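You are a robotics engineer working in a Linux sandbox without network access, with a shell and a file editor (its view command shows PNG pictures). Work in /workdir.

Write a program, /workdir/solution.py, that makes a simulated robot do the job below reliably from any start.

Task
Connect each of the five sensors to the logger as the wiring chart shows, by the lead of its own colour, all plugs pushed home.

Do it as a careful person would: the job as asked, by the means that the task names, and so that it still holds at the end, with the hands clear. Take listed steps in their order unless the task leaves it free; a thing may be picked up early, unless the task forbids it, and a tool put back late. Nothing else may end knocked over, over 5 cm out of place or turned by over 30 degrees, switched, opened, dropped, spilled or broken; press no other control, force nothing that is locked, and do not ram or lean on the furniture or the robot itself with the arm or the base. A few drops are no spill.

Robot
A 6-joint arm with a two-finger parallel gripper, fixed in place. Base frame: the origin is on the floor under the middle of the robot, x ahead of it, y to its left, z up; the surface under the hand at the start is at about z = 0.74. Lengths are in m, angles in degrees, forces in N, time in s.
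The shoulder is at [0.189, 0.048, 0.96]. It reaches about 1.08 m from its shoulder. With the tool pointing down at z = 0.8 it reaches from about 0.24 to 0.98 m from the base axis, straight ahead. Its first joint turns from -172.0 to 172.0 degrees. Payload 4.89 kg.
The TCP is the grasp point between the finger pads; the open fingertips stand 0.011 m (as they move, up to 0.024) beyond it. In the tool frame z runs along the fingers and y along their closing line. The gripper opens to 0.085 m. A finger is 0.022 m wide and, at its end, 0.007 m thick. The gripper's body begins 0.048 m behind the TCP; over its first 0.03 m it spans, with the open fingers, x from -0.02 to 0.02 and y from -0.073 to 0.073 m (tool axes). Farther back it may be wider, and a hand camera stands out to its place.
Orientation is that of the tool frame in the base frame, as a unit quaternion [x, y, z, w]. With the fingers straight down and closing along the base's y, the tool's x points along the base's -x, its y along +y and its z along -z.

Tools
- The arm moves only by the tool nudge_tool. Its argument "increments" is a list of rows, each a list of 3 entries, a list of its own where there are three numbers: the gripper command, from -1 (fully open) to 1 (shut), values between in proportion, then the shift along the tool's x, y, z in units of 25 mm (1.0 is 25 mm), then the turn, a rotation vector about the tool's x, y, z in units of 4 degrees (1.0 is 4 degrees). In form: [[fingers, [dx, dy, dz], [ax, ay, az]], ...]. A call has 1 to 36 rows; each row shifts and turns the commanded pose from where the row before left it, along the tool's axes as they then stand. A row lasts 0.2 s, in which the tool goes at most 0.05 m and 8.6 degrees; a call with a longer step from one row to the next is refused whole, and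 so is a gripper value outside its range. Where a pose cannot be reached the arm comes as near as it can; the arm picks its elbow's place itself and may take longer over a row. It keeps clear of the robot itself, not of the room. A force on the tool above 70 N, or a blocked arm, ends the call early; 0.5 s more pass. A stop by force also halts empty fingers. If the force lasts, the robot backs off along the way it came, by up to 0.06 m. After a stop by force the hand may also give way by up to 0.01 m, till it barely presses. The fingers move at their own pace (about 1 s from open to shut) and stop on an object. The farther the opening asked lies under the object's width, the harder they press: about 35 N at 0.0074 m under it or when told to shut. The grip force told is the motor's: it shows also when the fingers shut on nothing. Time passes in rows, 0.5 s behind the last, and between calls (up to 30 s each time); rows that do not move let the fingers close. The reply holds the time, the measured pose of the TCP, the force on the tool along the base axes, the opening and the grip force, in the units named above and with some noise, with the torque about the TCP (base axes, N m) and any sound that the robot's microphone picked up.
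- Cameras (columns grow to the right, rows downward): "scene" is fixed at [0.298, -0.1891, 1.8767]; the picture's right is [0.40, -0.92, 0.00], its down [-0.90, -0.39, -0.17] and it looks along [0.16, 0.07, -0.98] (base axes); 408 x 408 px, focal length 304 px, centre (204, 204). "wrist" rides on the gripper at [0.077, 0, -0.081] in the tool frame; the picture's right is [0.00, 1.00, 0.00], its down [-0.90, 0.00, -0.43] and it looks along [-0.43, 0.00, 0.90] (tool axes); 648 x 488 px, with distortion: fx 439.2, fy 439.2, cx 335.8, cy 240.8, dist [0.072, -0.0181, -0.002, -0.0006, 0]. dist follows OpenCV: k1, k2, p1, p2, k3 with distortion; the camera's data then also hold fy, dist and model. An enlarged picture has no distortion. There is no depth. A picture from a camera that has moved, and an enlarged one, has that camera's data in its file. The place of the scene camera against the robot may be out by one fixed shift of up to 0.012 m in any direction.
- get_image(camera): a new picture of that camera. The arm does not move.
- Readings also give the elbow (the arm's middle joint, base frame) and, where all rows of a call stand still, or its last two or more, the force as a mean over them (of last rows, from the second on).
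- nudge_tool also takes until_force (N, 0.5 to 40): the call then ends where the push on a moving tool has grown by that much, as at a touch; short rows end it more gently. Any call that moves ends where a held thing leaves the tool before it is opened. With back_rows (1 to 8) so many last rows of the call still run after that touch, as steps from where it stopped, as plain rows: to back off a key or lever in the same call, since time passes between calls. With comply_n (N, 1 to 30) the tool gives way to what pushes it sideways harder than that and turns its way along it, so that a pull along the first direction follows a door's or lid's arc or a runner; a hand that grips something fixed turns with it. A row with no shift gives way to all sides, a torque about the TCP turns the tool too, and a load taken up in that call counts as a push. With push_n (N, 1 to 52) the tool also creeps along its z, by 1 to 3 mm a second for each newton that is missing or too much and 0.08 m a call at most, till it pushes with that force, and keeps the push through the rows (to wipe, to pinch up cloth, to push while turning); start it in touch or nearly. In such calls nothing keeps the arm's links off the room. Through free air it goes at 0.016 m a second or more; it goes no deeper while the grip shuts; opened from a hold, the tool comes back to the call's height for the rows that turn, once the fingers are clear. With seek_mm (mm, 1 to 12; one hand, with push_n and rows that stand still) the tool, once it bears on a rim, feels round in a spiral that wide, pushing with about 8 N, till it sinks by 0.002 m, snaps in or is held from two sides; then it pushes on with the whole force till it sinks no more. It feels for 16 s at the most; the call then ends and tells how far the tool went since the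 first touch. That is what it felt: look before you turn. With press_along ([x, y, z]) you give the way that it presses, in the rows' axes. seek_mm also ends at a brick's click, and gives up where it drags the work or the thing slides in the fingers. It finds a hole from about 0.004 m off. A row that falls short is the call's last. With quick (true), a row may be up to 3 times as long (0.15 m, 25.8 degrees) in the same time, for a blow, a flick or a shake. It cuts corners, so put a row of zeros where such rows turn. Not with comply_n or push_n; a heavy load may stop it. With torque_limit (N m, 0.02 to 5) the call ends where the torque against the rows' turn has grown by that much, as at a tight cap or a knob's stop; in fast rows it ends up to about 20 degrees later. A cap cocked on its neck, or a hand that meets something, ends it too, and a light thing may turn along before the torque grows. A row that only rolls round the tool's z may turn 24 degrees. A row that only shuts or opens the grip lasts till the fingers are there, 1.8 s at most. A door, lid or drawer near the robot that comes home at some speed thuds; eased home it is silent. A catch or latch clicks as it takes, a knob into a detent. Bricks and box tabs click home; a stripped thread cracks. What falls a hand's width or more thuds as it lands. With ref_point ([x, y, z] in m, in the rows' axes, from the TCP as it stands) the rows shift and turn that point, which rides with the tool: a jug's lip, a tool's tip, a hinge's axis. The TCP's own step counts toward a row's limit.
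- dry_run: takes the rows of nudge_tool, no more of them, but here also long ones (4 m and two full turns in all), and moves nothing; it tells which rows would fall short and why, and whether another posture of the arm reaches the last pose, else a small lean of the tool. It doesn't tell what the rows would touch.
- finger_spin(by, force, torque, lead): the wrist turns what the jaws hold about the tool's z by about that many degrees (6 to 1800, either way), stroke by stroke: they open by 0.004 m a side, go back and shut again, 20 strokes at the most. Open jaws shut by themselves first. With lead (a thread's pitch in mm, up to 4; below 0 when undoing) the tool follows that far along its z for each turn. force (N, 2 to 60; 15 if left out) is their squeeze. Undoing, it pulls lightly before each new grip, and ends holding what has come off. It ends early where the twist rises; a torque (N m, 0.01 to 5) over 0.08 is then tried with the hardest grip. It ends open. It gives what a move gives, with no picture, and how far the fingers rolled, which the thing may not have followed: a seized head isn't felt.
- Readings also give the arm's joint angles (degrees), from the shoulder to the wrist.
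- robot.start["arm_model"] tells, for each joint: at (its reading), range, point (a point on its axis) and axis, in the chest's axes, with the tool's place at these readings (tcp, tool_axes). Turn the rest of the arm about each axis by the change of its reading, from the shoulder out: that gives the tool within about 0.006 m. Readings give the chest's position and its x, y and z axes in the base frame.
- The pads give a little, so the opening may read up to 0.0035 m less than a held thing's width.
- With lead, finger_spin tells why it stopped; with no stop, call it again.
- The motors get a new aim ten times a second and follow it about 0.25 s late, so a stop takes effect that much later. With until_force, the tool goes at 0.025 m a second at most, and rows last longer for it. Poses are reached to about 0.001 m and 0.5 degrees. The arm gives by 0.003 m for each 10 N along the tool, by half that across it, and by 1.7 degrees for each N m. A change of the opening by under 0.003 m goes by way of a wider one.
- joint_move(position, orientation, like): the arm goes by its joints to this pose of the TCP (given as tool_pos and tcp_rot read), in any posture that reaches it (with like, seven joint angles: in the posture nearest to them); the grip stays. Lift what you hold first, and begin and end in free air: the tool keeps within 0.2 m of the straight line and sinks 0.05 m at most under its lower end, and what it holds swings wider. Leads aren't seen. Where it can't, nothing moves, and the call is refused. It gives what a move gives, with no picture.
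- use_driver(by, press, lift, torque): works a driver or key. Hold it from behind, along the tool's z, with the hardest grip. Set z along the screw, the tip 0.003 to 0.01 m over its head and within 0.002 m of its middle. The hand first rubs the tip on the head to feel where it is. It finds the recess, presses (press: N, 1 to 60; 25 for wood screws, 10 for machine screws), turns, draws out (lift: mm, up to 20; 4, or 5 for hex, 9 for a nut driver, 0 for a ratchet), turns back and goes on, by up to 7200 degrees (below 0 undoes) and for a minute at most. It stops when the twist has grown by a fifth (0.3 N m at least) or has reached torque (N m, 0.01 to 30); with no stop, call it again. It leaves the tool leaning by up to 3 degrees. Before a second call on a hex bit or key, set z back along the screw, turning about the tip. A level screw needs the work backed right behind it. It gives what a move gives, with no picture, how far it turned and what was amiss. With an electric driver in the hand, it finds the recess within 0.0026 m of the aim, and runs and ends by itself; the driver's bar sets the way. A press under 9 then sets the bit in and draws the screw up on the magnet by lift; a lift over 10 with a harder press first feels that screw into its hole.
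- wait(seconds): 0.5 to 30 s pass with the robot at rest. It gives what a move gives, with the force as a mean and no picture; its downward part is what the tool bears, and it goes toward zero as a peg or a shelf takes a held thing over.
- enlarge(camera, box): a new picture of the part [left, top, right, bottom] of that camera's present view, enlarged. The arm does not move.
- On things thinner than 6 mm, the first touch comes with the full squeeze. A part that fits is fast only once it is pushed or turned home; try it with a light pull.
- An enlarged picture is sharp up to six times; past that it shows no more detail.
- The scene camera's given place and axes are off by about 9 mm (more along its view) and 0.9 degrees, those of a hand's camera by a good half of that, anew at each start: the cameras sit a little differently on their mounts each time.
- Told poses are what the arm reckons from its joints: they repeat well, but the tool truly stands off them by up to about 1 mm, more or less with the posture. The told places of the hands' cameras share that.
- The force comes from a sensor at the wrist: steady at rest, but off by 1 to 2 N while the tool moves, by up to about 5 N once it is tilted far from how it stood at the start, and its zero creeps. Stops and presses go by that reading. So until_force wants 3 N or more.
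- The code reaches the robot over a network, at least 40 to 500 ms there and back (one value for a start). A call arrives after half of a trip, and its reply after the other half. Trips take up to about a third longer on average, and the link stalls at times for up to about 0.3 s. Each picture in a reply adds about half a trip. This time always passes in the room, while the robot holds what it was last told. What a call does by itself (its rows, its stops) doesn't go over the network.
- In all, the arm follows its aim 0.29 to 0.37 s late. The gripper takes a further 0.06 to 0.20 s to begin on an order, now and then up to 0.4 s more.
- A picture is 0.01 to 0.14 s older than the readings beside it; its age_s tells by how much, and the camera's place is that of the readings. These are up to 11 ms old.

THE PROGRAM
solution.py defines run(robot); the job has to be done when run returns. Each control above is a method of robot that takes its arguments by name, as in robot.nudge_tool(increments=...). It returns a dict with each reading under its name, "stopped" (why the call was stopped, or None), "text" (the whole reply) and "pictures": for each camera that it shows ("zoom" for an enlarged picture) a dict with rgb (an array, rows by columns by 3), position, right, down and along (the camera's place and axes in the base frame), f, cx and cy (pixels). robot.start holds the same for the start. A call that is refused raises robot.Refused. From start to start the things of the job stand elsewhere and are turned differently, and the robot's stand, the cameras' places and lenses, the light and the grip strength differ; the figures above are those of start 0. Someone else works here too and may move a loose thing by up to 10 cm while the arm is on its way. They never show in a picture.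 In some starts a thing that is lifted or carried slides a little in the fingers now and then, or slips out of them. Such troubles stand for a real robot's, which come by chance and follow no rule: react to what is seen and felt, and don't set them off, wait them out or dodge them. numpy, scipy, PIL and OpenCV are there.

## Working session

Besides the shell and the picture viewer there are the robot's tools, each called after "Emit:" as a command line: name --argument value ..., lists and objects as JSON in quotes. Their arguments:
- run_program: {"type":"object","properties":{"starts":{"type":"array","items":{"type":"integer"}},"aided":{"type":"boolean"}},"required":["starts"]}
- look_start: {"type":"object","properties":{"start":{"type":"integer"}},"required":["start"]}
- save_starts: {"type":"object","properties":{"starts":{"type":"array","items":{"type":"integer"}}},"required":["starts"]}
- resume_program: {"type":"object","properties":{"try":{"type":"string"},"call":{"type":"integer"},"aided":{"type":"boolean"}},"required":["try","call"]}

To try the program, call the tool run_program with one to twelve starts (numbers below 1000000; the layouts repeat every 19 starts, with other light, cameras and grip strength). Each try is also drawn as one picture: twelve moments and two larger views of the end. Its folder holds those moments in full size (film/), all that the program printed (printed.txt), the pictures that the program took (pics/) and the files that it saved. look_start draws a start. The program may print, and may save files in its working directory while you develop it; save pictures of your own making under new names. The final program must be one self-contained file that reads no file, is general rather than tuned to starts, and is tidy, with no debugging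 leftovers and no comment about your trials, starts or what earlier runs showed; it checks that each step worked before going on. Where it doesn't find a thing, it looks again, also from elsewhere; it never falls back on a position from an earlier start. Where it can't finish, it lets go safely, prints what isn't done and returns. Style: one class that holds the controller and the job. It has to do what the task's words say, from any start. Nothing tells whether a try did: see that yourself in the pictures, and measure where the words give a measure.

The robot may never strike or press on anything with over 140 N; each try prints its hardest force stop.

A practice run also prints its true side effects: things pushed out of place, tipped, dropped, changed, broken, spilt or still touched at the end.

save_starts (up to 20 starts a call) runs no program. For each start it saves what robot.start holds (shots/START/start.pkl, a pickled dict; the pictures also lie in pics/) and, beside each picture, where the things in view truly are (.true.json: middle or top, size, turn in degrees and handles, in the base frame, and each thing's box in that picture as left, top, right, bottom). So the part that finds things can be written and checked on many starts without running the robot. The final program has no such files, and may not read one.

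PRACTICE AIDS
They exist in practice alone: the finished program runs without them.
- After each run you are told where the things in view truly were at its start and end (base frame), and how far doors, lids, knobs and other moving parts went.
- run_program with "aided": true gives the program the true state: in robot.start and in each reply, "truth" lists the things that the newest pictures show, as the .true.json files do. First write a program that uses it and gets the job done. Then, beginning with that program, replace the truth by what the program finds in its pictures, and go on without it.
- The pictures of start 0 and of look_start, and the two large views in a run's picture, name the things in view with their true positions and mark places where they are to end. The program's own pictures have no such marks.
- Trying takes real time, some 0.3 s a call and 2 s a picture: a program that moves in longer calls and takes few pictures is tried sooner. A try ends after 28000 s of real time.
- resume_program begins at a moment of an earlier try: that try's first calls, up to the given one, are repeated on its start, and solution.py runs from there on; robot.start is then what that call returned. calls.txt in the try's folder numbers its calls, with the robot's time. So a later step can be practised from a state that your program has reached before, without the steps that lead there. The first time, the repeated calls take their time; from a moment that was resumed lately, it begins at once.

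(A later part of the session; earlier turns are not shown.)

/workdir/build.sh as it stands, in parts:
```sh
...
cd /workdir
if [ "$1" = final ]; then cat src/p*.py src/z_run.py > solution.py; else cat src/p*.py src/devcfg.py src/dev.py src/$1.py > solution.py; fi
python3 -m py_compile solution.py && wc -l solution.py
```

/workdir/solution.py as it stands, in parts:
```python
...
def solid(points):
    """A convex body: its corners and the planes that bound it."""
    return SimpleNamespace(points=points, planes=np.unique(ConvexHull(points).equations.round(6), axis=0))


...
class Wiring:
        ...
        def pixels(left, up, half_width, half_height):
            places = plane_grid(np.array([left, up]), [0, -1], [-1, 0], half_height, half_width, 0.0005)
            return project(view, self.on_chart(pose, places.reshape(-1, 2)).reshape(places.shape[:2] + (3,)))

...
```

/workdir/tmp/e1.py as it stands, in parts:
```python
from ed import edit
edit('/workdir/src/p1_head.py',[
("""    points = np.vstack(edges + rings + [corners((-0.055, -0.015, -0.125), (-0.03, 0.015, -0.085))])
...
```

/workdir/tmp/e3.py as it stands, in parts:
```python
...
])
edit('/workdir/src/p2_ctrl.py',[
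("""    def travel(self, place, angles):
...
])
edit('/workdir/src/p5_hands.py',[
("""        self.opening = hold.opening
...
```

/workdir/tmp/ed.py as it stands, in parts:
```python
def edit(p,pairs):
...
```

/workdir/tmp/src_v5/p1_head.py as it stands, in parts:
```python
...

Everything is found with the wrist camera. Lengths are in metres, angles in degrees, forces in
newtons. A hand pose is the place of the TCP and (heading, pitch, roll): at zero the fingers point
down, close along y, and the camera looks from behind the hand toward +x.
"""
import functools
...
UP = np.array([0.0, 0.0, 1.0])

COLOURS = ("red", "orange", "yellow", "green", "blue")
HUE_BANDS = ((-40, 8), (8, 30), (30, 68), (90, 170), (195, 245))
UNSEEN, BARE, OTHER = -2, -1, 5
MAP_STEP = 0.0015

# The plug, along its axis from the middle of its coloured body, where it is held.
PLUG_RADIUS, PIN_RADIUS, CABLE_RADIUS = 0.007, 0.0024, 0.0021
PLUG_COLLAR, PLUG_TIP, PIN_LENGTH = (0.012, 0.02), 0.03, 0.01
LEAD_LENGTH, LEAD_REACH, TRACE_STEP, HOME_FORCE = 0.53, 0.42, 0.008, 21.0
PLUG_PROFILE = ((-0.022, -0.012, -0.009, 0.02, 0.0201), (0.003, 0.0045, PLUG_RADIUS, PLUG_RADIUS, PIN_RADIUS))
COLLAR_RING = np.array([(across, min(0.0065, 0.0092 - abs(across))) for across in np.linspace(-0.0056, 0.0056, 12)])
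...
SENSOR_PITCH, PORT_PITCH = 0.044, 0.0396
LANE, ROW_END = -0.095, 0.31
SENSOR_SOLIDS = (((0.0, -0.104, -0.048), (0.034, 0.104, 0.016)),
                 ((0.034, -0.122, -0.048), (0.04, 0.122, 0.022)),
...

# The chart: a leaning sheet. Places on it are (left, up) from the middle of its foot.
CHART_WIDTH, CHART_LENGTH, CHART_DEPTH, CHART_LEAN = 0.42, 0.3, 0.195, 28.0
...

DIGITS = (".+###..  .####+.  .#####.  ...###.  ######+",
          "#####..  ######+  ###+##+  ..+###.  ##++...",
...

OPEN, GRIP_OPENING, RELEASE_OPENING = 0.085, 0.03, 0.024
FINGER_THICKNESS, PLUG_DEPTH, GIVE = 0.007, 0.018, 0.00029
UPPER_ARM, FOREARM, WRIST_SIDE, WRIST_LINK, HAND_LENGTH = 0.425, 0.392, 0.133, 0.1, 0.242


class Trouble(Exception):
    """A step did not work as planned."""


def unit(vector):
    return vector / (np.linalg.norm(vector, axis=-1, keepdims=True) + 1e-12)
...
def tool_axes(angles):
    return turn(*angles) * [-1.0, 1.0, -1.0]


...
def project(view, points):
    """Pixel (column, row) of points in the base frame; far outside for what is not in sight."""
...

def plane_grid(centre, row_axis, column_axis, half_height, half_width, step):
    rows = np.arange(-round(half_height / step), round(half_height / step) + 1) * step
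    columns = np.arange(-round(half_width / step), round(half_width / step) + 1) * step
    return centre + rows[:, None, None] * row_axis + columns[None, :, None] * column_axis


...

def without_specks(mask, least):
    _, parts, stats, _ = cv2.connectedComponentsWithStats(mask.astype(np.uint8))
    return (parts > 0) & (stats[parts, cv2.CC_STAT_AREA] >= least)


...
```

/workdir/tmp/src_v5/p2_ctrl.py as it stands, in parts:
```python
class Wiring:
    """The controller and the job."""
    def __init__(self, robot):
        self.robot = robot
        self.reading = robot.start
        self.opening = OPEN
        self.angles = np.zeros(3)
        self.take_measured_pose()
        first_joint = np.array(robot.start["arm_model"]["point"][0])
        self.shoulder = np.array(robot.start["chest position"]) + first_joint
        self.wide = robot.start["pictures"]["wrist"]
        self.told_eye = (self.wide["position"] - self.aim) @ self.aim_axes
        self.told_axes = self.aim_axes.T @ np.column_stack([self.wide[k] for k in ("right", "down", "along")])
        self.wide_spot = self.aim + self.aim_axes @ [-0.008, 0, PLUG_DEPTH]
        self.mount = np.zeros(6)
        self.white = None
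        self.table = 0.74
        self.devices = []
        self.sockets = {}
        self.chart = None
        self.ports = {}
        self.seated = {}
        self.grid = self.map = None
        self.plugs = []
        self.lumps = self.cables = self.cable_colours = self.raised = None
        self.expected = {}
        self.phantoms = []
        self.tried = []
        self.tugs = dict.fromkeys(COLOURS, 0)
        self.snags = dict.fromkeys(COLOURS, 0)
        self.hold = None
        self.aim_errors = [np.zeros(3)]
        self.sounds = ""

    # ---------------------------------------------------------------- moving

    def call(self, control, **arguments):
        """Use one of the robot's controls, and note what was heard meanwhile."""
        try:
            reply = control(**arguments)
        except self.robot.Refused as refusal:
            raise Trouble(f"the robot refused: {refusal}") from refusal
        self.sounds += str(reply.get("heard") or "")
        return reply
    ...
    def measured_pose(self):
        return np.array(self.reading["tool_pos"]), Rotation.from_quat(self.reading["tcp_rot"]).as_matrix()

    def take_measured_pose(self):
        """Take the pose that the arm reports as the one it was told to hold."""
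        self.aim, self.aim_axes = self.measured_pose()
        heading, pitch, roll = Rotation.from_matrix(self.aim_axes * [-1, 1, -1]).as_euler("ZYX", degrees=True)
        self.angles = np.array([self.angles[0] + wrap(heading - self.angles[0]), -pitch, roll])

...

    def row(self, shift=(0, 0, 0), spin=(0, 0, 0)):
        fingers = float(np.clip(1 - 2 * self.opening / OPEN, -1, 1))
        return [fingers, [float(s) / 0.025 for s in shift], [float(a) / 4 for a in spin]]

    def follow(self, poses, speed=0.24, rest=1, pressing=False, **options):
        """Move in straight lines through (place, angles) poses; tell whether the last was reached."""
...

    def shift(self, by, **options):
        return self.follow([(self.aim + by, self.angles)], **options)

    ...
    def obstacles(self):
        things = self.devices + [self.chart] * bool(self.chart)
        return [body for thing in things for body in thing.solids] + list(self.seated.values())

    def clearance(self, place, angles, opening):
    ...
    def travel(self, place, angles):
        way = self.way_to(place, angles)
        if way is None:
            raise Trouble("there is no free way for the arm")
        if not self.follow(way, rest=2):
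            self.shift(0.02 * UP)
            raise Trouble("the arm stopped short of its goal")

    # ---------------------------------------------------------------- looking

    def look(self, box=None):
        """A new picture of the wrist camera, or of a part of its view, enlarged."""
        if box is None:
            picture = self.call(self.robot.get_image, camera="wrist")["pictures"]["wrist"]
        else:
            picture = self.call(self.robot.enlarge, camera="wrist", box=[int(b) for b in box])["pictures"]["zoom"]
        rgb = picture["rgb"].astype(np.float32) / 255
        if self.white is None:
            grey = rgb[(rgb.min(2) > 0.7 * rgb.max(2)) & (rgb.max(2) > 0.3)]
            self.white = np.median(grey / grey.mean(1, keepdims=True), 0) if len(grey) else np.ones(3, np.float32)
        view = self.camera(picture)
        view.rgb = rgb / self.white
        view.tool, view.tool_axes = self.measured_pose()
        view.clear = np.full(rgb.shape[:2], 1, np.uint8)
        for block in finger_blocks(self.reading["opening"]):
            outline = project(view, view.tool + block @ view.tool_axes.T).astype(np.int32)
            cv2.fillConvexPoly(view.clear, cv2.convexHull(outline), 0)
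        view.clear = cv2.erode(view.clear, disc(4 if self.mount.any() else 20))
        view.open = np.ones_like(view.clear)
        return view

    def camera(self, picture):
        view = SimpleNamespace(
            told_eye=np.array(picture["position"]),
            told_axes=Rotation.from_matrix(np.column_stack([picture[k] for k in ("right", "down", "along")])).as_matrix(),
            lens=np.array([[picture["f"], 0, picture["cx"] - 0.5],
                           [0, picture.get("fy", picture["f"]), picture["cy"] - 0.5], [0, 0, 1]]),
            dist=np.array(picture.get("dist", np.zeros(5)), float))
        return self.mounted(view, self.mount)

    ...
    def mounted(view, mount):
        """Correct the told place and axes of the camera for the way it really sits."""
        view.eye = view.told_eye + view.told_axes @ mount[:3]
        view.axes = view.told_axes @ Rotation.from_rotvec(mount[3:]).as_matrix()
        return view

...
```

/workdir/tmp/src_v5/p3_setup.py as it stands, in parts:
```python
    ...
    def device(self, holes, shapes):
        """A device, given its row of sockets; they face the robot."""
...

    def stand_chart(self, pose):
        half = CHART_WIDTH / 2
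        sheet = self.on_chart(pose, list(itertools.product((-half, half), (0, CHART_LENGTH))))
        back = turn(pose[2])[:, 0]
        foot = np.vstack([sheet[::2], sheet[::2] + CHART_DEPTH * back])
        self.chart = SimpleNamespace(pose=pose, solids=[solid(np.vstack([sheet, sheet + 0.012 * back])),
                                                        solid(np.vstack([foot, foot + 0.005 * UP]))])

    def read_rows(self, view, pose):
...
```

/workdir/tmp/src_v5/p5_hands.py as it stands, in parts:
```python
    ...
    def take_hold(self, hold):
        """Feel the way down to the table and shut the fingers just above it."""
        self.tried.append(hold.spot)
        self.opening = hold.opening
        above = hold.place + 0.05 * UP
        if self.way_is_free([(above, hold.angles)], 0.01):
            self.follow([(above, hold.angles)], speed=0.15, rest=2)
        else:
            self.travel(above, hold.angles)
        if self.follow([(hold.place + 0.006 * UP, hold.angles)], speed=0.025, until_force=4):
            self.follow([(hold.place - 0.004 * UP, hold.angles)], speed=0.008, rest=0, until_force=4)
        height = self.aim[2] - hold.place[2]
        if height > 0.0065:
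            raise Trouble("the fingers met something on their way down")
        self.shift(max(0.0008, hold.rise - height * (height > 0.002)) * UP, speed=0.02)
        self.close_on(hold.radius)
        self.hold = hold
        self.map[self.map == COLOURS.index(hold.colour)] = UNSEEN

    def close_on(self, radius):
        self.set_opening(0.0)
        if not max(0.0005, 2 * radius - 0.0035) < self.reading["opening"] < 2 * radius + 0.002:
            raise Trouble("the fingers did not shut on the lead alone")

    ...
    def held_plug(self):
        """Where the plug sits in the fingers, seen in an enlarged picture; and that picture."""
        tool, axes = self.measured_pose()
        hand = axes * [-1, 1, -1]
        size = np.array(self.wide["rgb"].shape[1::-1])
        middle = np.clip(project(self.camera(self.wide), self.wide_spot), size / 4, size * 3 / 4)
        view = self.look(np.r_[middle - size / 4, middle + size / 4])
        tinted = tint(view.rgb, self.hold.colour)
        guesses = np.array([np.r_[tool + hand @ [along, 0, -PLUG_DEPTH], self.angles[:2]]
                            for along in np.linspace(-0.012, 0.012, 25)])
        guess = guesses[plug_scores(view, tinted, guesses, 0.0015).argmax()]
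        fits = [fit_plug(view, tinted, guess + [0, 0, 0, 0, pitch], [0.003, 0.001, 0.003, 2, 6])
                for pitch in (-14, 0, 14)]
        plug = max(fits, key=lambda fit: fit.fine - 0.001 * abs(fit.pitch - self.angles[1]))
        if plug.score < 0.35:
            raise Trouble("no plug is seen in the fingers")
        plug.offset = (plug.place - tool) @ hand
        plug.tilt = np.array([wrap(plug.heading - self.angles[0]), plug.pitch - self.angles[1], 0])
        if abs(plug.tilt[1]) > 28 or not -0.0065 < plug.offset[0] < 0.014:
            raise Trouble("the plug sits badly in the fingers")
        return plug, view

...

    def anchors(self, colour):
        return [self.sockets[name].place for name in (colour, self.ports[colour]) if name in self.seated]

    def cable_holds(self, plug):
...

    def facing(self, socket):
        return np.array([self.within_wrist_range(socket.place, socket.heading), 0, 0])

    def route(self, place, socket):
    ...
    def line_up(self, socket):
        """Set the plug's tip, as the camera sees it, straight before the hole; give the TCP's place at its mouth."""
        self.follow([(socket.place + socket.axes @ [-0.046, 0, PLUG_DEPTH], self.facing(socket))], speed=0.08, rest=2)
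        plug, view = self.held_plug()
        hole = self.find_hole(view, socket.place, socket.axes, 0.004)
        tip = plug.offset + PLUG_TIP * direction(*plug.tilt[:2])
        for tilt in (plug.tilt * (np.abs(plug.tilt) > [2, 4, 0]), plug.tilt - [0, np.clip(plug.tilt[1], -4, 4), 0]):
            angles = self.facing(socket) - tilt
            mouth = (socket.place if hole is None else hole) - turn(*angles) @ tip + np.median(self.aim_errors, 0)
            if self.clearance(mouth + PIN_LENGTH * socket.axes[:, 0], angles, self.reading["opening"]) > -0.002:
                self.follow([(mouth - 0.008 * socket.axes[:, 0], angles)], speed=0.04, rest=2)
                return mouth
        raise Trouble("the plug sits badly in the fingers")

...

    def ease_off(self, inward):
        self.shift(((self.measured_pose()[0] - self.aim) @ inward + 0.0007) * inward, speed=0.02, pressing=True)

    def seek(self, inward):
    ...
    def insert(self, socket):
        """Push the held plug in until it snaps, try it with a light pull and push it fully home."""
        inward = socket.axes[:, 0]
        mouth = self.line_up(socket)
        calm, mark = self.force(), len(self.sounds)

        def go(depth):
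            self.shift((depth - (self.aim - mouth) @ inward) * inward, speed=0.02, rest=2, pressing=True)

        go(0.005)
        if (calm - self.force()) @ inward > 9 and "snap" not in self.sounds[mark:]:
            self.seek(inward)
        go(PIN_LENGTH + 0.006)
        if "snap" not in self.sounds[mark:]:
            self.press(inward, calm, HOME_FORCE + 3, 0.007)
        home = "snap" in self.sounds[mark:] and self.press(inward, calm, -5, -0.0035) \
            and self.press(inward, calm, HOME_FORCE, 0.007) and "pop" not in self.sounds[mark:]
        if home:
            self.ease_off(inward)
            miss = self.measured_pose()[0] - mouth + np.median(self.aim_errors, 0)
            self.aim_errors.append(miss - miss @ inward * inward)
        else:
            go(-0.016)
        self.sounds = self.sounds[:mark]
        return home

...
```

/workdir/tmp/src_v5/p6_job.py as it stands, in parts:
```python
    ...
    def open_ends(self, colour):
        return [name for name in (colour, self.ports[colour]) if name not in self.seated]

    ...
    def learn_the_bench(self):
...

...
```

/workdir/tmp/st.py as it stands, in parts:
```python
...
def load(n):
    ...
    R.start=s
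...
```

```bash
cd /workdir && cat src/p6_job.py src/z_run.py; echo -----; cat src/dev.py src/devcfg.py src/main_all.py
```

```text
    # ---------------------------------------------------------------- the job

    def open_ends(self, colour):
        return [name for name in (colour, self.ports[colour]) if name not in self.seated]

    def hidden_plug(self, colour):
        """A stand-in for a plug that is out of sight, at the place where its cable most likely goes on."""
        cable = self.cable_of(colour)
        if not len(cable):
            raise Trouble("the lead was not found")
        end = cable[length(cable - (self.anchors(colour) or [cable.mean(0)])[0]).argmax()]
        heading = heading_of(end - cable[length(cable - end) < 0.03].mean(0))
        return SimpleNamespace(colour=colour, place=end, heading=heading)

    def nearest_socket(self, colour, place):
        return min(self.open_ends(colour), key=lambda name: length(self.sockets[name].place - place))

    def effort(self, plug):
        """How hard a plug is to take."""
        grip = self.plan_grip(plug)
        return grip.cost if grip else 12 + length(plug.place - self.shoulder)

    def connect_one_end(self, colour):
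        """Find a loose plug of the lead and put it in, or else draw it to where it can be taken."""
        plugs = self.search(colour)
        plug = self.look_closely(min(plugs, key=self.effort)) if plugs else self.hidden_plug(colour)
        others = [other for other in self.plugs_of(colour) if other is not plug and self.plan_grip(other)]
        if others and self.effort(others[0]) < self.effort(plug) - 1:
            plug = self.look_closely(others[0])
        self.expected[colour] = plug.place
        grip = self.plan_grip(plug) if plugs else None
        if grip is None:
            self.loosen(plug)
        else:
            self.take_hold(grip)
            self.deliver()

    def gap_at(self, view, colour, name):
        """How far the plug stands out of a socket; None if the view shows no plug of that colour there."""
        socket, tinted = self.sockets[name], tint(view.rgb, colour)
        view.open = view.clear
        home = socket.place - PLUG_COLLAR[1] * socket.axes[:, 0]
        guesses = np.array([np.r_[home - gap * socket.axes[:, 0], socket.heading, 0]
                            for gap in np.linspace(0, PIN_LENGTH, 11)])
        guess = guesses[plug_scores(view, tinted, guesses, 0.0015).argmax()]
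        plug = fit_plug(view, tinted, guess, [0.002, 0.001, 0.0002, 2, 3])
        return (home - plug.place) @ socket.axes[:, 0] if plug.score > 0.5 else None

    def measure_gaps(self):
        """How far each plug stands out, as against the others. One that has come out counts as loose again."""
        gaps = {}
        for device, names in zip(self.devices, (COLOURS, [self.ports[colour] for colour in COLOURS])):
            unseen = {name: colour for name, colour in zip(names, COLOURS) if name in self.seated}
            for yaw in (0, 25, -25):
                if unseen:
                    middle = np.mean([self.sockets[name].place for name in unseen], 0) - 0.02 * device.axes[:, 0]
                    view = self.look_at(middle, 0.22, (device.heading + yaw, 0, 0), -6)
                    gaps.update({name: self.gap_at(view, colour, name) for name, colour in unseen.items()})
                    unseen = {name: colour for name, colour in unseen.items() if gaps[name] is None}
            for name, colour in unseen.items():
                del self.seated[name], gaps[name]
                self.expected[colour] = self.sockets[name].place - 0.1 * device.axes[:, 0]
        level = min(np.median([-0.0005, *gaps.values()]), 0.0005)
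        return {name: gap - level for name, gap in gaps.items()}

    def inspect(self):
        """Look at every plug that was put in and push home any that stands out; tell whether none is left so."""
        pushed = set()
        for _ in range(4):
            self.sounds = ""
            gaps = self.measure_gaps()
            proud = [name for name, gap in gaps.items() if gap > (0.002 if name in pushed else 0.0008)]
            if not proud:
                return True
            for name in proud:
                if self.attempt(self.push_home, name, gaps[name]):
                    pushed.add(name)
        return False

    def attempt(self, step, *arguments):
        """Take a step; after trouble, lay down what is held and get the hand clear."""
        try:
            return step(*arguments)
        except Trouble as trouble:
            print(f"Trouble: {trouble}.")
        try:
            if self.hold:
                self.put_down()
                return None
        except Trouble:
            if self.hold:
                self.shift(min(self.hold.place[2] + 0.003 - self.aim[2], 0) * UP, speed=0.025, until_force=4)
        self.let_go()
        return None

    def connect(self, colour):
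        """Work on a lead until both its plugs are in, or until it is better to come back to it."""
        in_vain = 0
        for _ in range(10):
            left_to_do = len(self.open_ends(colour))
            if not left_to_do:
                return
            anew = left_to_do == 1 and in_vain >= 3
            self.attempt(self.lay_anew if anew else self.connect_one_end, colour)
            in_vain = 0 if anew or len(self.open_ends(colour)) < left_to_do else in_vain + 1
            if "pop" in self.sounds:
                self.attempt(self.inspect)

    def learn_the_bench(self):
        self.locate_devices()
        self.feel_table()
        self.measure_sockets()
        self.ports = self.read_chart()
        self.start_map()
        return self.order_of_leads()

    def work(self):
        """Do the job; tell what is left undone."""
        order = self.attempt(self.learn_the_bench) or self.attempt(self.learn_the_bench)
        if not order:
            return ["no lead is connected"]
        checked = False
        for _ in range(4):
            for colour in order:
                self.connect(colour)
            checked = self.attempt(self.inspect)
            if checked and len(self.seated) == len(self.sockets):
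                break
        self.shift(0.05 * UP)
        undone = [f"the {colour} lead is not in " + ("its sensor" if name == colour else f"port {name}")
                  for colour in COLOURS for name in self.open_ends(colour)]
        return undone + ["the last check of the plugs did not pass"] * (not checked)


def run(robot):
    undone = Wiring(robot).work()
    print("Not done: " + "; ".join(undone) if undone else "All five leads are connected.")
-----


# ---- development harness (not part of the final program)
import pickle as _pk, time as _time, traceback as _tb
_LOG = []
def _fmt(x, depth=0):
    if isinstance(x, np.ndarray):
        return np.array2string(x, precision=4, suppress_small=True, max_line_width=400).replace('\n', '') if x.size <= 16 else f'<{x.shape}>'
    if isinstance(x, (float, np.floating)): return f'{x:.4g}'
    if isinstance(x, SimpleNamespace):
        if hasattr(x, 'rgb'): return f'<view {getattr(x,"index","")}>'
        return '{' + ' '.join(f'{k}={_fmt(v, depth+1)}' for k, v in vars(x).items() if k not in ('axes', 'solids', 'shapes', 'tool_axes', 'plug', 'fine'))[:500] + '}' if depth < 3 else '{..}'
    if isinstance(x, (list, tuple)): return '[' + ', '.join(_fmt(v, depth+1) for v in x[:12]) + ']'
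    if isinstance(x, dict): return '{' + ', '.join(f'{k}:{_fmt(v, depth+1)}' for k, v in x.items()) + '}'
    return str(x)
def log(*a):
    line = ' '.join(_fmt(x) for x in a); _LOG.append(line)
    with open(_LOGNAME, 'a') as f: f.write(line + '\n')
_LOGNAME = 'log.txt'
_MAXT = 2000
class _Cap(Exception): pass
class _Rec:
    def __init__(s, robot):
        s._r = robot; s.start = robot.start; s.Refused = robot.Refused; s.calls = []; s.pics = 0
        s.calls.append(('start', {}, s._strip(robot.start)))
    def _strip(s, rep):
        d = {k: v for k, v in rep.items() if k != 'pictures'}
        d['pictures'] = {c: {k: v for k, v in p.items() if k != 'rgb'} for c, p in rep.get('pictures', {}).items()}
        return d
    def __getattr__(s, name):
        def call(**kw):
            rep = getattr(s._r, name)(**kw)
            s.calls.append((name, kw, s._strip(rep)))
            n = len(s.calls) - 1
            if rep.get('time_s', 0) > _MAXT: raise _Cap('cap')
            if name in ('get_image', 'enlarge'):
                s.pics += 1; log(f'    #{n} {name} pic{s.pics}')
            else:
                extra = [l for l in rep['text'].split('\n') if l.split(':')[0] not in ('time_s','tool_pos','tcp_rot','force','mean force','wrist_torque','opening','gripper_force','joint angles','elbow','chest position','chest axes',"joints allow a turn about the tool's z of")]
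                log(f'    #{n} {name}', len(kw.get('increments', [])), {k: v for k, v in kw.items() if k != 'increments'} or '', 't', rep.get('time_s'), np.array(rep.get('tool_pos', 0)), 'F', np.array(rep.get('mean force', rep.get('force', 0))), 'op', rep.get('opening'), rep.get('gripper_force'), ' | '.join(extra)[:260])
            return rep
        return call
    def dump(s):
        _pk.dump(s.calls, open('rec.pkl', 'wb'))
_QUIET = set('measured_pose take_measured_pose force row follow shift set_opening bearing within_wrist_range arm_spheres obstacles clearance way_is_free travel camera mounted viewpoint views_from device hole_map find_hole on_chart look look_at find_row'.split()) | set(globals().get('_MORE_QUIET', ()))
def _trace():
    import inspect
    for name, fn in list(vars(Wiring).items()):
        if not inspect.isfunction(fn) or name.startswith('_') or name in _QUIET or inspect.isgeneratorfunction(fn): continue
        def make(name, fn):
            def wrapped(self, *a, **k):
                n = len(_LOG); loud = name in _LOUD
                if loud: log('>', name, list(a), k or '')
                t = _time.process_time()
                try: out = fn(self, *a, **k)
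                except Trouble as e:
                    raise
                if out is not None or not loud: log('<', name, '' if loud else _fmt(list(a))[:120], '=', _fmt(out)[:900], f'({_time.process_time()-t:.1f}s)')
                return out
            return wrapped
        setattr(Wiring, name, make(name, fn))
    look = Wiring.look
    def look2(self, *a, **k):
        v = look(self, *a, **k); v.index = getattr(self.robot, 'pics', 0); return v
    Wiring.look = look2
_LOUD = set(globals().get('_LOUD', ()))
_trace()
_mh = Wiring.move_held
def _mh2(self, poses, feel=True):
    import sys
    who = sys._getframe(1).f_code.co_name
    if who == 'put_down' or sys._getframe(2).f_code.co_name == 'put_down': log('MOVE', '(%.3f,%.3f)' % tuple((poses[1][0] - poses[0][0])[:2]))
    if not feel:
        log('LAY', '(%.3f,%.3f)' % tuple(poses[1][0][:2]))
        if _PEEK:
            self.robot.get_image(camera='scene'); _mh(self, poses[:1], feel); self.robot.get_image(camera='scene'); poses = poses[1:]
    return _mh(self, poses, feel)
Wiring.move_held = _mh2
_PEEK = False
_DROP = 0.035
_fo = Wiring.follow
_rng = np.random.default_rng()
def _fo2(self, poses, *a, **k):
    import sys
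    if _DROP and sys._getframe(1).f_code.co_name == 'move_held' and self.reading['opening'] > 0.01 and _rng.random() < _DROP and getattr(self, 'ndrop', 0) < 4:
        self.ndrop = getattr(self, 'ndrop', 0) + 1
        log('PRINT Trouble: DROP at', self.aim - self.spot(0, 0))
        self.set_opening(0.024); self.set_opening(0.0); self.sounds = self.sounds.replace('thud', '')
        return True
    return _fo(self, poses, *a, **k)
Wiring.follow = _fo2
def run(robot):
    rec = _Rec(robot)
    try: dev_main(rec)
    except _Cap: import builtins; builtins.print('CAPPED')
    except Exception:
        log(_tb.format_exc()); raise
    finally: rec.dump()

_MORE_QUIET = 'call nudge spot back_and_left enter open_ends stand_chart read_rows find_sensors port_numbers table_views look_over move_held plan_hold plugs_of cable_of anchors facing survey loose_plugs moves_into_the_open close_on attempt plan_grip start_map let_go work learn_the_bench plug_in trace nearest_socket effort ease_off measure_gaps connect take_seated in_front room_around route way_along way_to hoisted_over landings deliver'.split()
_LOUD = ('locate_devices', 'measure_sockets', 'read_chart', 'connect_one_end', 'take_hold', 'loosen', 'put_down', 'carry', 'insert', 'seek', 'inspect', 'push_home', 'lay_anew', 'lay_out')


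def dev_main(robot):
    job = Wiring(robot)
    order = Wiring.order_of_leads
    def saved(self):
        out = order(self)
        _pk.dump(({k: v for k, v in vars(self).items() if k not in ('robot', 'reading', 'wide', 'grid', 'map')}, []), open('state.pkl', 'wb'))
        return out
    Wiring.order_of_leads = saved
    import builtins
    globals()['print'] = lambda *a: log('PRINT', *a)
    undone = job.work()
    builtins.print(undone, 'troubles', sum(l.startswith('PRINT') for l in _LOG), 'tugs', sum(job.tugs.values()))
```

```bash
cd /workdir && cat tmp/ed.py && cat > tmp/e18.py <<'EOF'
import sys, re, glob
sys.path.insert(0, 'tmp')
from ed import edit
edit('src/p1_head.py', [
('''Everything is found with the wrist camera. Lengths are in metres, angles in degrees, forces in
newtons. A hand pose is the place of the TCP and (heading, pitch, roll): at zero the fingers point
down, close along y, and the camera looks from behind the hand toward +x.
''', '''The robot first measures the sockets and reads the chart. Then it takes the leads one by one: it
finds a plug, lifts the whole lead out from among the others, lays it out, pushes the plug in until
it snaps, and fetches the other plug. At the end it looks at all ten plugs once more.

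Everything is found with the wrist camera. Lengths are in metres, angles in degrees, forces in
newtons. A hand pose is the place of the TCP and (heading, pitch, roll): at zero the fingers point
down, close along y, and the camera looks from behind the hand toward +x. A socket goes by its
sensor's colour or by its port's number. A step that does not work raises RuntimeError.
'''),
('''COLOURS = ("red", "orange", "yellow", "green", "blue")
''', '''# The colours of the leads with their hues, and what else a cell in the map of the table can hold.
COLOURS = ("red", "orange", "yellow", "green", "blue")
'''),
('''MAP_STEP = 0.0015
''', '''MAP_STEP, TRACE_STEP = 0.0015, 0.008

# A lead: how far down it hangs from the fingers, and how far its free plug can be from the seated one.
LEAD_LENGTH, LEAD_REACH, CABLE_RADIUS = 0.53, 0.42, 0.0021
'''),
('''PLUG_RADIUS, PIN_RADIUS, CABLE_RADIUS = 0.007, 0.0024, 0.0021
''', '''PLUG_RADIUS, PIN_RADIUS = 0.007, 0.0024
'''),
('''LEAD_LENGTH, LEAD_REACH, TRACE_STEP, HOME_FORCE = 0.53, 0.42, 0.008, 21.0
''', ''),
('''LANE, ROW_END = -0.095, 0.31
''', ''),
('''# The chart: a leaning sheet.''', '''# Plugs are carried in a lane before the devices, and get there round the end of their row.
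LANE, ROW_END = -0.095, 0.31
HOME_FORCE = 21.0

# The chart: a leaning sheet.'''),
('''DIGITS = (''', '''# The figures 1 to 5 in bold print.
DIGITS = ('''),
('''OPEN, GRIP_OPENING, RELEASE_OPENING = 0.085, 0.03, 0.024
FINGER_THICKNESS, PLUG_DEPTH, GIVE = 0.007, 0.018, 0.00029
''', '''# The hand and the arm. A held plug lies PLUG_DEPTH beyond the TCP; the arm gives by GIVE for each newton.
OPEN, GRIP_OPENING, RELEASE_OPENING = 0.085, 0.03, 0.024
FINGER_THICKNESS, PLUG_DEPTH, GIVE = 0.007, 0.018, 0.00029
'''),
('''class Trouble(Exception):
    """A step did not work as planned."""


''', ''),
('''def plane_grid(centre, row_axis, column_axis, half_height, half_width, step):
''', '''def plane_grid(centre, row_axis, column_axis, half_height, half_width, step):
    """Evenly spaced points of a rectangle, as rows by columns."""
'''),
('''def without_specks(mask, least):
''', '''def without_specks(mask, least):
    """A mask without its parts of fewer than `least` pixels."""
'''),
])
edit('src/p2_ctrl.py', [
(('''        self.robot = robot
''', '''    # ---------------------------------------------------------------- moving'''),
'''        self.robot = robot
        self.reading = robot.start
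        self.sounds = ""

        # The arm: the pose and the opening that it was last told, and what it holds.
        self.aim = self.aim_axes = None
        self.angles = np.zeros(3)
        self.opening = OPEN
        self.hold = None
        self.take_measured_pose()
        self.shoulder = np.add(robot.start["chest position"], robot.start["arm_model"]["point"][0])
        self.aim_errors = [np.zeros(3)]

        # The wrist camera: its seat on the hand as told, the correction to that, and its colour cast.
        picture = robot.start["pictures"]["wrist"]
        self.mount = np.zeros(6)
        self.white = None
        view = self.camera(picture)
        self.told_eye, self.told_axes = (view.eye - self.aim) @ self.aim_axes, self.aim_axes.T @ view.axes
        size = np.array(picture["rgb"].shape[1::-1])
        middle = np.clip(project(view, self.aim + self.aim_axes @ [-0.008, 0, PLUG_DEPTH]), size / 4, size * 3 / 4)
        self.finger_box = np.r_[middle - size / 4, middle + size / 4]

        # The bench.
        self.table = 0.74
        self.devices = []
        self.sockets = {}
        self.chart = None
        self.ports = {}

        # The leads: which plugs are in, what lies on the table, and what has been tried on them.
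        self.seated = {}
        self.grid = self.map = None
        self.plugs = []
        self.lumps = self.cables = self.cable_colours = self.raised = None
        self.expected = {}
        self.phantoms = []
        self.tried = []
        self.tugs = dict.fromkeys(COLOURS, 0)
        self.snags = dict.fromkeys(COLOURS, 0)

'''),
('''    def row(self, shift=(0, 0, 0), spin=(0, 0, 0)):
''', '''    def row(self, shift=(0, 0, 0), spin=(0, 0, 0)):
        """One row for nudge_tool, from a shift and a rotation vector along the tool's axes."""
'''),
('''    def shift(self, by, **options):
''', '''    def move(self, poses, **options):
        """Follow the poses through free air, and make sure of getting there."""
        if not self.follow(poses, rest=2, **options):
            self.shift(0.02 * UP)
            raise Trouble("the arm stopped short of its goal")

    def shift(self, by, **options):
'''),
('''        if not self.follow(way, rest=2):
            self.shift(0.02 * UP)
            raise Trouble("the arm stopped short of its goal")

    # ---------------------------------------------------------------- looking''', '''        self.move(way)

    # ---------------------------------------------------------------- looking'''),
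('''        """A new picture of the wrist camera, or of a part of its view, enlarged."""
''', '''        """A new view of the wrist camera, or of a part of its picture, enlarged.

        Its mask `clear` leaves out the fingers; `open` is there to leave out what else hides the table.
        """
'''),
('''        view.tool, view.tool_axes = self.measured_pose()
        view.clear = np.full(rgb.shape[:2], 1, np.uint8)
''', '''        tool, axes = self.measured_pose()
        view.clear = np.ones(rgb.shape[:2], np.uint8)
'''),
('''view.tool + block @ view.tool_axes.T''', '''tool + block @ axes.T'''),
('''    def camera(self, picture):
        view = SimpleNamespace(
            told_eye=np.array(picture["position"]),
            told_axes=Rotation.from_matrix(np.column_stack([picture[k] for k in ("right", "down", "along")])).as_matrix(),
''', '''    def camera(self, picture):
        """The place, axes and lens of the camera that took a picture."""
        axes = np.column_stack([picture[name] for name in ("right", "down", "along")])
        view = SimpleNamespace(
            told_eye=np.array(picture["position"]), told_axes=Rotation.from_matrix(axes).as_matrix(),
'''),
])
edit('src/p5_hands.py', [
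('''            self.follow([(above, hold.angles)], speed=0.15, rest=2)
''', '''            self.move([(above, hold.angles)], speed=0.15)
'''),
('''        size = np.array(self.wide["rgb"].shape[1::-1])
        middle = np.clip(project(self.camera(self.wide), self.wide_spot), size / 4, size * 3 / 4)
        view = self.look(np.r_[middle - size / 4, middle + size / 4])
''', '''        view = self.look(self.finger_box)
'''),
('''        self.follow([(socket.place + socket.axes @ [-0.046, 0, PLUG_DEPTH], self.facing(socket))], speed=0.08, rest=2)
''', '''        self.move([(socket.place + socket.axes @ [-0.046, 0, PLUG_DEPTH], self.facing(socket))], speed=0.08)
'''),
('''                self.follow([(mouth - 0.008 * socket.axes[:, 0], angles)], speed=0.04, rest=2)
''', '''                self.move([(mouth - 0.008 * socket.axes[:, 0], angles)], speed=0.04)
'''),
('''    def close_on(self, radius):
''', '''    def close_on(self, radius):
        """Shut the fingers, and check by their opening that they hold a thing of this radius."""
'''),
('''    def anchors(self, colour):
''', '''    def anchors(self, colour):
        """The places at which a lead is plugged in."""
'''),
('''    def facing(self, socket):
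''', '''    def facing(self, socket):
        """The hand's angles that point a held plug at a socket."""
'''),
('''    def ease_off(self, inward):
''', '''    def ease_off(self, inward):
        """Take nearly all of the push off a plug."""
'''),
('''        """Push the held plug in until it snaps, try it with a light pull and push it fully home."""
''', '''        """Push the held plug in until it snaps, try it with a light pull and push it fully home.

        Where the socket has drawn the hand to tells how to aim at the next. False if the plug is not in.
        """
'''),
])
edit('src/p6_job.py', [
('''    def open_ends(self, colour):
''', '''    def open_ends(self, colour):
        """The sockets that still wait for a plug of this lead."""
'''),
('''    def learn_the_bench(self):
''', '''    def learn_the_bench(self):
        """Find and measure all that stands on the table; give the order in which to take the leads."""
'''),
])
for p in glob.glob('src/p*.py'):
    s = open(p).read()
    s = s.replace('raise Trouble(', 'raise RuntimeError(').replace('except Trouble', 'except RuntimeError')
    open(p, 'w').write(s)
s = open('src/devcfg.py').read()
if 'Trouble = ' not in s:
    open('src/devcfg.py', 'w').write(s.replace("'call nudge ", "'call nudge move ") + '\nTrouble = RuntimeError\n')
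s = open('src/dev.py').read().replace('_DROP = 0.035', '_DROP = 0.0'); open('src/dev.py', 'w').write(s)
EOF
python3 tmp/e18.py && ./build.sh final && grep -n "Trouble\|self.wide\|view.tool" solution.py; awk 'length>120{print FILENAME": "FNR": "length}' solution.py; python3 -m pyflakes solution.py 2>&1 | head; sed -n 1,75p src/p2_ctrl.py | head -60; diff <(cd tmp/src_v5; cat p*.py) <(cat src/p*.py) | grep -c '^[<>]'
```

```text
def edit(p,pairs):
    s=open(p).read()
    for a,b in pairs:
        if isinstance(a,tuple):
            i=s.index(a[0]); k=s.index(a[1],i) if a[1] else len(s); s=s[:i]+b+s[k:]
        else:
            assert s.count(a)==1,(p,a,s.count(a)); s=s.replace(a,b)
    open(p,'w').write(s)
1590 solution.py
1537:            print(f"Trouble: {trouble}.")
python3.13: No module named pyflakes


class Wiring:
    """The controller and the job."""

    def __init__(self, robot):
        self.robot = robot
        self.reading = robot.start
        self.sounds = ""

        # The arm: the pose and the opening that it was last told, and what it holds.
        self.aim = self.aim_axes = None
        self.angles = np.zeros(3)
        self.opening = OPEN
        self.hold = None
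        self.take_measured_pose()
        self.shoulder = np.add(robot.start["chest position"], robot.start["arm_model"]["point"][0])
        self.aim_errors = [np.zeros(3)]

        # The wrist camera: its seat on the hand as told, the correction to that, and its colour cast.
        picture = robot.start["pictures"]["wrist"]
        self.mount = np.zeros(6)
        self.white = None
        view = self.camera(picture)
        self.told_eye, self.told_axes = (view.eye - self.aim) @ self.aim_axes, self.aim_axes.T @ view.axes
        size = np.array(picture["rgb"].shape[1::-1])
        middle = np.clip(project(view, self.aim + self.aim_axes @ [-0.008, 0, PLUG_DEPTH]), size / 4, size * 3 / 4)
        self.finger_box = np.r_[middle - size / 4, middle + size / 4]

        # The bench.
        self.table = 0.74
        self.devices = []
        self.sockets = {}
        self.chart = None
        self.ports = {}

        # The leads: which plugs are in, what lies on the table, and what has been tried on them.
        self.seated = {}
        self.grid = self.map = None
        self.plugs = []
        self.lumps = self.cables = self.cable_colours = self.raised = None
        self.expected = {}
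        self.phantoms = []
        self.tried = []
        self.tugs = dict.fromkeys(COLOURS, 0)
        self.snags = dict.fromkeys(COLOURS, 0)

    # ---------------------------------------------------------------- moving

    def call(self, control, **arguments):
        """Use one of the robot's controls, and note what was heard meanwhile."""
        try:
            reply = control(**arguments)
        except self.robot.Refused as refusal:
            raise RuntimeError(f"the robot refused: {refusal}") from refusal
        self.sounds += str(reply.get("heard") or "")
        return reply

    def nudge(self, rows, **options):
        self.reading = self.call(self.robot.nudge_tool, increments=rows, **options)
157
```

```bash
cd /workdir && cat > tmp/e19.py <<'EOF'
import sys, re, glob
sys.path.insert(0, 'tmp')
from ed import edit
edit('src/p2_ctrl.py', [
(('''        # The wrist camera: its seat''', '''        # The bench.'''),
'''        # The wrist camera: how it is told to sit in the tool frame, the correction to that, and its colour cast.
        self.mount = np.zeros(6)
        self.white = None
        self.wrist = self.camera(robot.start["pictures"]["wrist"])
        self.wrist.told_eye = (self.wrist.told_eye - self.aim) @ self.aim_axes
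        self.wrist.told_axes = self.aim_axes.T @ self.wrist.told_axes

'''),
('''            dist=np.array(picture.get("dist", np.zeros(5)), float))
''', '''            dist=np.array(picture.get("dist", np.zeros(5)), float), size=np.array(picture["rgb"].shape[1::-1]))
'''),
])
edit('src/p5_hands.py', [
('''        view = self.look(self.finger_box)
''', '''        middle = project(self.mounted(self.wrist, self.mount), [-0.008, 0, PLUG_DEPTH])
        quarter = self.wrist.size / 4
        middle = np.clip(middle, quarter, 3 * quarter)
        view = self.look(np.r_[middle - quarter, middle + quarter])
''')])
for p in glob.glob('src/p*.py'):
    s = open(p).read()
    s = s.replace('self.told_eye', 'self.wrist.told_eye').replace('self.told_axes', 'self.wrist.told_axes')
    open(p, 'w').write(s)
EOF
python3 tmp/e19.py && ./build.sh final && grep -n "told_" solution.py; awk 'length>120{print FILENAME": "FNR": "length}' solution.py
cat > tmp/lint.py <<'EOF'
import ast, re, collections, builtins, symtable
src = open('/workdir/solution.py').read(); tree = ast.parse(src)
words = collections.Counter(re.findall(r'[A-Za-z_]\w*', src))
defs = set()
for n in ast.walk(tree):
    if isinstance(n, (ast.FunctionDef, ast.ClassDef)): defs.add(n.name)
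    if isinstance(n, ast.Name) and isinstance(n.ctx, ast.Store): defs.add(n.id)
    if isinstance(n, ast.Attribute) and isinstance(n.ctx, ast.Store): defs.add(n.attr)
    if isinstance(n, ast.alias): defs.add((n.asname or n.name).split('.')[0])
print('once:', [d for d in defs if words[d] < 2])
loads = {n.attr for n in ast.walk(tree) if isinstance(n, ast.Attribute) and isinstance(n.ctx, ast.Load)}
stores = {n.attr for n in ast.walk(tree) if isinstance(n, ast.Attribute) and isinstance(n.ctx, ast.Store)}
kw = {k.arg for n in ast.walk(tree) if isinstance(n, ast.Call) and getattr(n.func, 'id', '') == 'SimpleNamespace' for k in n.keywords}
print('attrs never read:', (stores | kw) - loads)
for f in ast.walk(tree):
    if isinstance(f, ast.FunctionDef):
        st = {n.id for n in ast.walk(f) if isinstance(n, ast.Name) and isinstance(n.ctx, ast.Store)} | {a.arg for a in f.args.args}
        ld = {n.id for n in ast.walk(f) if isinstance(n, ast.Name) and isinstance(n.ctx, ast.Load)}
        un = st - ld - {'_', 'self'}
        if un: print(f.name, 'unused', un)
top = symtable.symtable(src, 's', 'exec'); g = {s.get_name() for s in top.get_symbols() if s.is_assigned() or s.is_imported() or s.is_namespace()}
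def walk(t):
    for s in t.get_symbols():
        if s.is_global() and s.get_name() not in g and not hasattr(builtins, s.get_name()): print('undefined', t.get_name(), s.get_name())
    for c in t.get_children(): walk(c)
walk(top)
meth = {n.name for c in tree.body if isinstance(c, ast.ClassDef) for n in c.body if isinstance(n, ast.FunctionDef)}
sl = {n.attr for n in ast.walk(tree) if isinstance(n, ast.Attribute) and getattr(n.value, 'id', '') == 'self'}
ss = {n.attr for n in ast.walk(tree) if isinstance(n, ast.Attribute) and getattr(n.value, 'id', '') == 'self' and isinstance(n.ctx, ast.Store)}
print('self attrs undefined:', sl - ss - meth, '| clash:', ss & meth)
EOF
python3 tmp/lint.py; cat > tmp/t20.py <<'EOF'
import pickle, sys, numpy as np, glob
sys.path.insert(0, '/workdir'); import solution as S
from types import SimpleNamespace
f = sorted(glob.glob('/workdir/shots/*/start.pkl'))[0]
j = S.Wiring(SimpleNamespace(start=pickle.load(open(f, 'rb'))))
print(f, j.wrist.told_eye, j.wrist.size, S.project(j.mounted(j.wrist, j.mount), [-0.008, 0, S.PLUG_DEPTH]), j.shoulder)
EOF
python3 tmp/t20.py
```

```text
1590 solution.py
332:        self.wrist.told_eye = (self.wrist.told_eye - self.aim) @ self.aim_axes
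333:        self.wrist.told_axes = self.aim_axes.T @ self.wrist.told_axes
460:        housing = self.wrist.told_eye + corners((-0.014, -0.017, -0.04), (0.021, 0.017, 0.0))
538:            told_eye=np.array(picture["position"]), told_axes=Rotation.from_matrix(axes).as_matrix(),
547:        view.eye = view.told_eye + view.told_axes @ mount[:3]
548:        view.axes = view.told_axes @ Rotation.from_rotvec(mount[3:]).as_matrix()
553:        sight = self.wrist.told_axes @ [0, np.sin(np.radians(drop)), np.cos(np.radians(drop))]
554:        return target - tool_axes(angles) @ (self.wrist.told_eye + distance * sight)
973:            sight = np.linspace(hover + tool_axes(angles) @ self.wrist.told_eye, ends, 30)
once: ['run', '__init__']
attrs never read: {None, 'pose'}
self attrs undefined: set() | clash: set()
/workdir/shots/0/start.pkl [ 0.0771 -0.0006 -0.0819] [648 488] [337.88685094 357.88901938] [5.990e-02 1.000e-04 9.599e-01]
```

```bash
cd /workdir && cat > tmp/e20.py <<'EOF'
import sys
sys.path.insert(0, 'tmp')
from ed import edit
edit('src/p2_ctrl.py', [
('''        things = self.devices + [self.chart] * bool(self.chart)
        return [body for thing in things for body in thing.solids] + list(self.seated.values())
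''', '''        """The bodies that stand on the table: the devices, the chart and the seated plugs."""
        return [body for device in self.devices for body in device.solids] + self.chart + list(self.seated.values())
'''),
('''        self.chart = None
''', '''        self.chart = []
''')])
edit('src/p3_setup.py', [
('''        self.chart = SimpleNamespace(pose=pose, solids=[solid(np.vstack([sheet, sheet + 0.012 * back])),
                                                        solid(np.vstack([foot, foot + 0.005 * UP]))])
''', '''        self.chart = [solid(np.vstack([sheet, sheet + 0.012 * back])), solid(np.vstack([foot, foot + 0.005 * UP]))]
'''),
('''    def stand_chart(self, pose):
''', '''    def stand_chart(self, pose):
        """Note the chart's sheet and its foot as things to keep clear of."""
''')])
EOF
python3 tmp/e20.py && ./build.sh final && python3 tmp/lint.py; awk 'length>120{print FILENAME": "FNR": "length}' solution.py; grep -n "self.chart" solution.py; python3 tmp/t20.py; rm -rf tmp/src_v6; cp -r src tmp/src_v6
```

```text
1590 solution.py
once: ['run', '__init__']
attrs never read: {None}
self attrs undefined: set() | clash: set()
339:        self.chart = []
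452:        return [body for device in self.devices for body in device.solids] + self.chart + list(self.seated.values())
815:        self.chart = [solid(np.vstack([sheet, sheet + 0.012 * back])), solid(np.vstack([foot, foot + 0.005 * UP]))]
/workdir/shots/0/start.pkl [ 0.0771 -0.0006 -0.0819] [648 488] [337.88685094 357.88901938] [5.990e-02 1.000e-04 9.599e-01]
```

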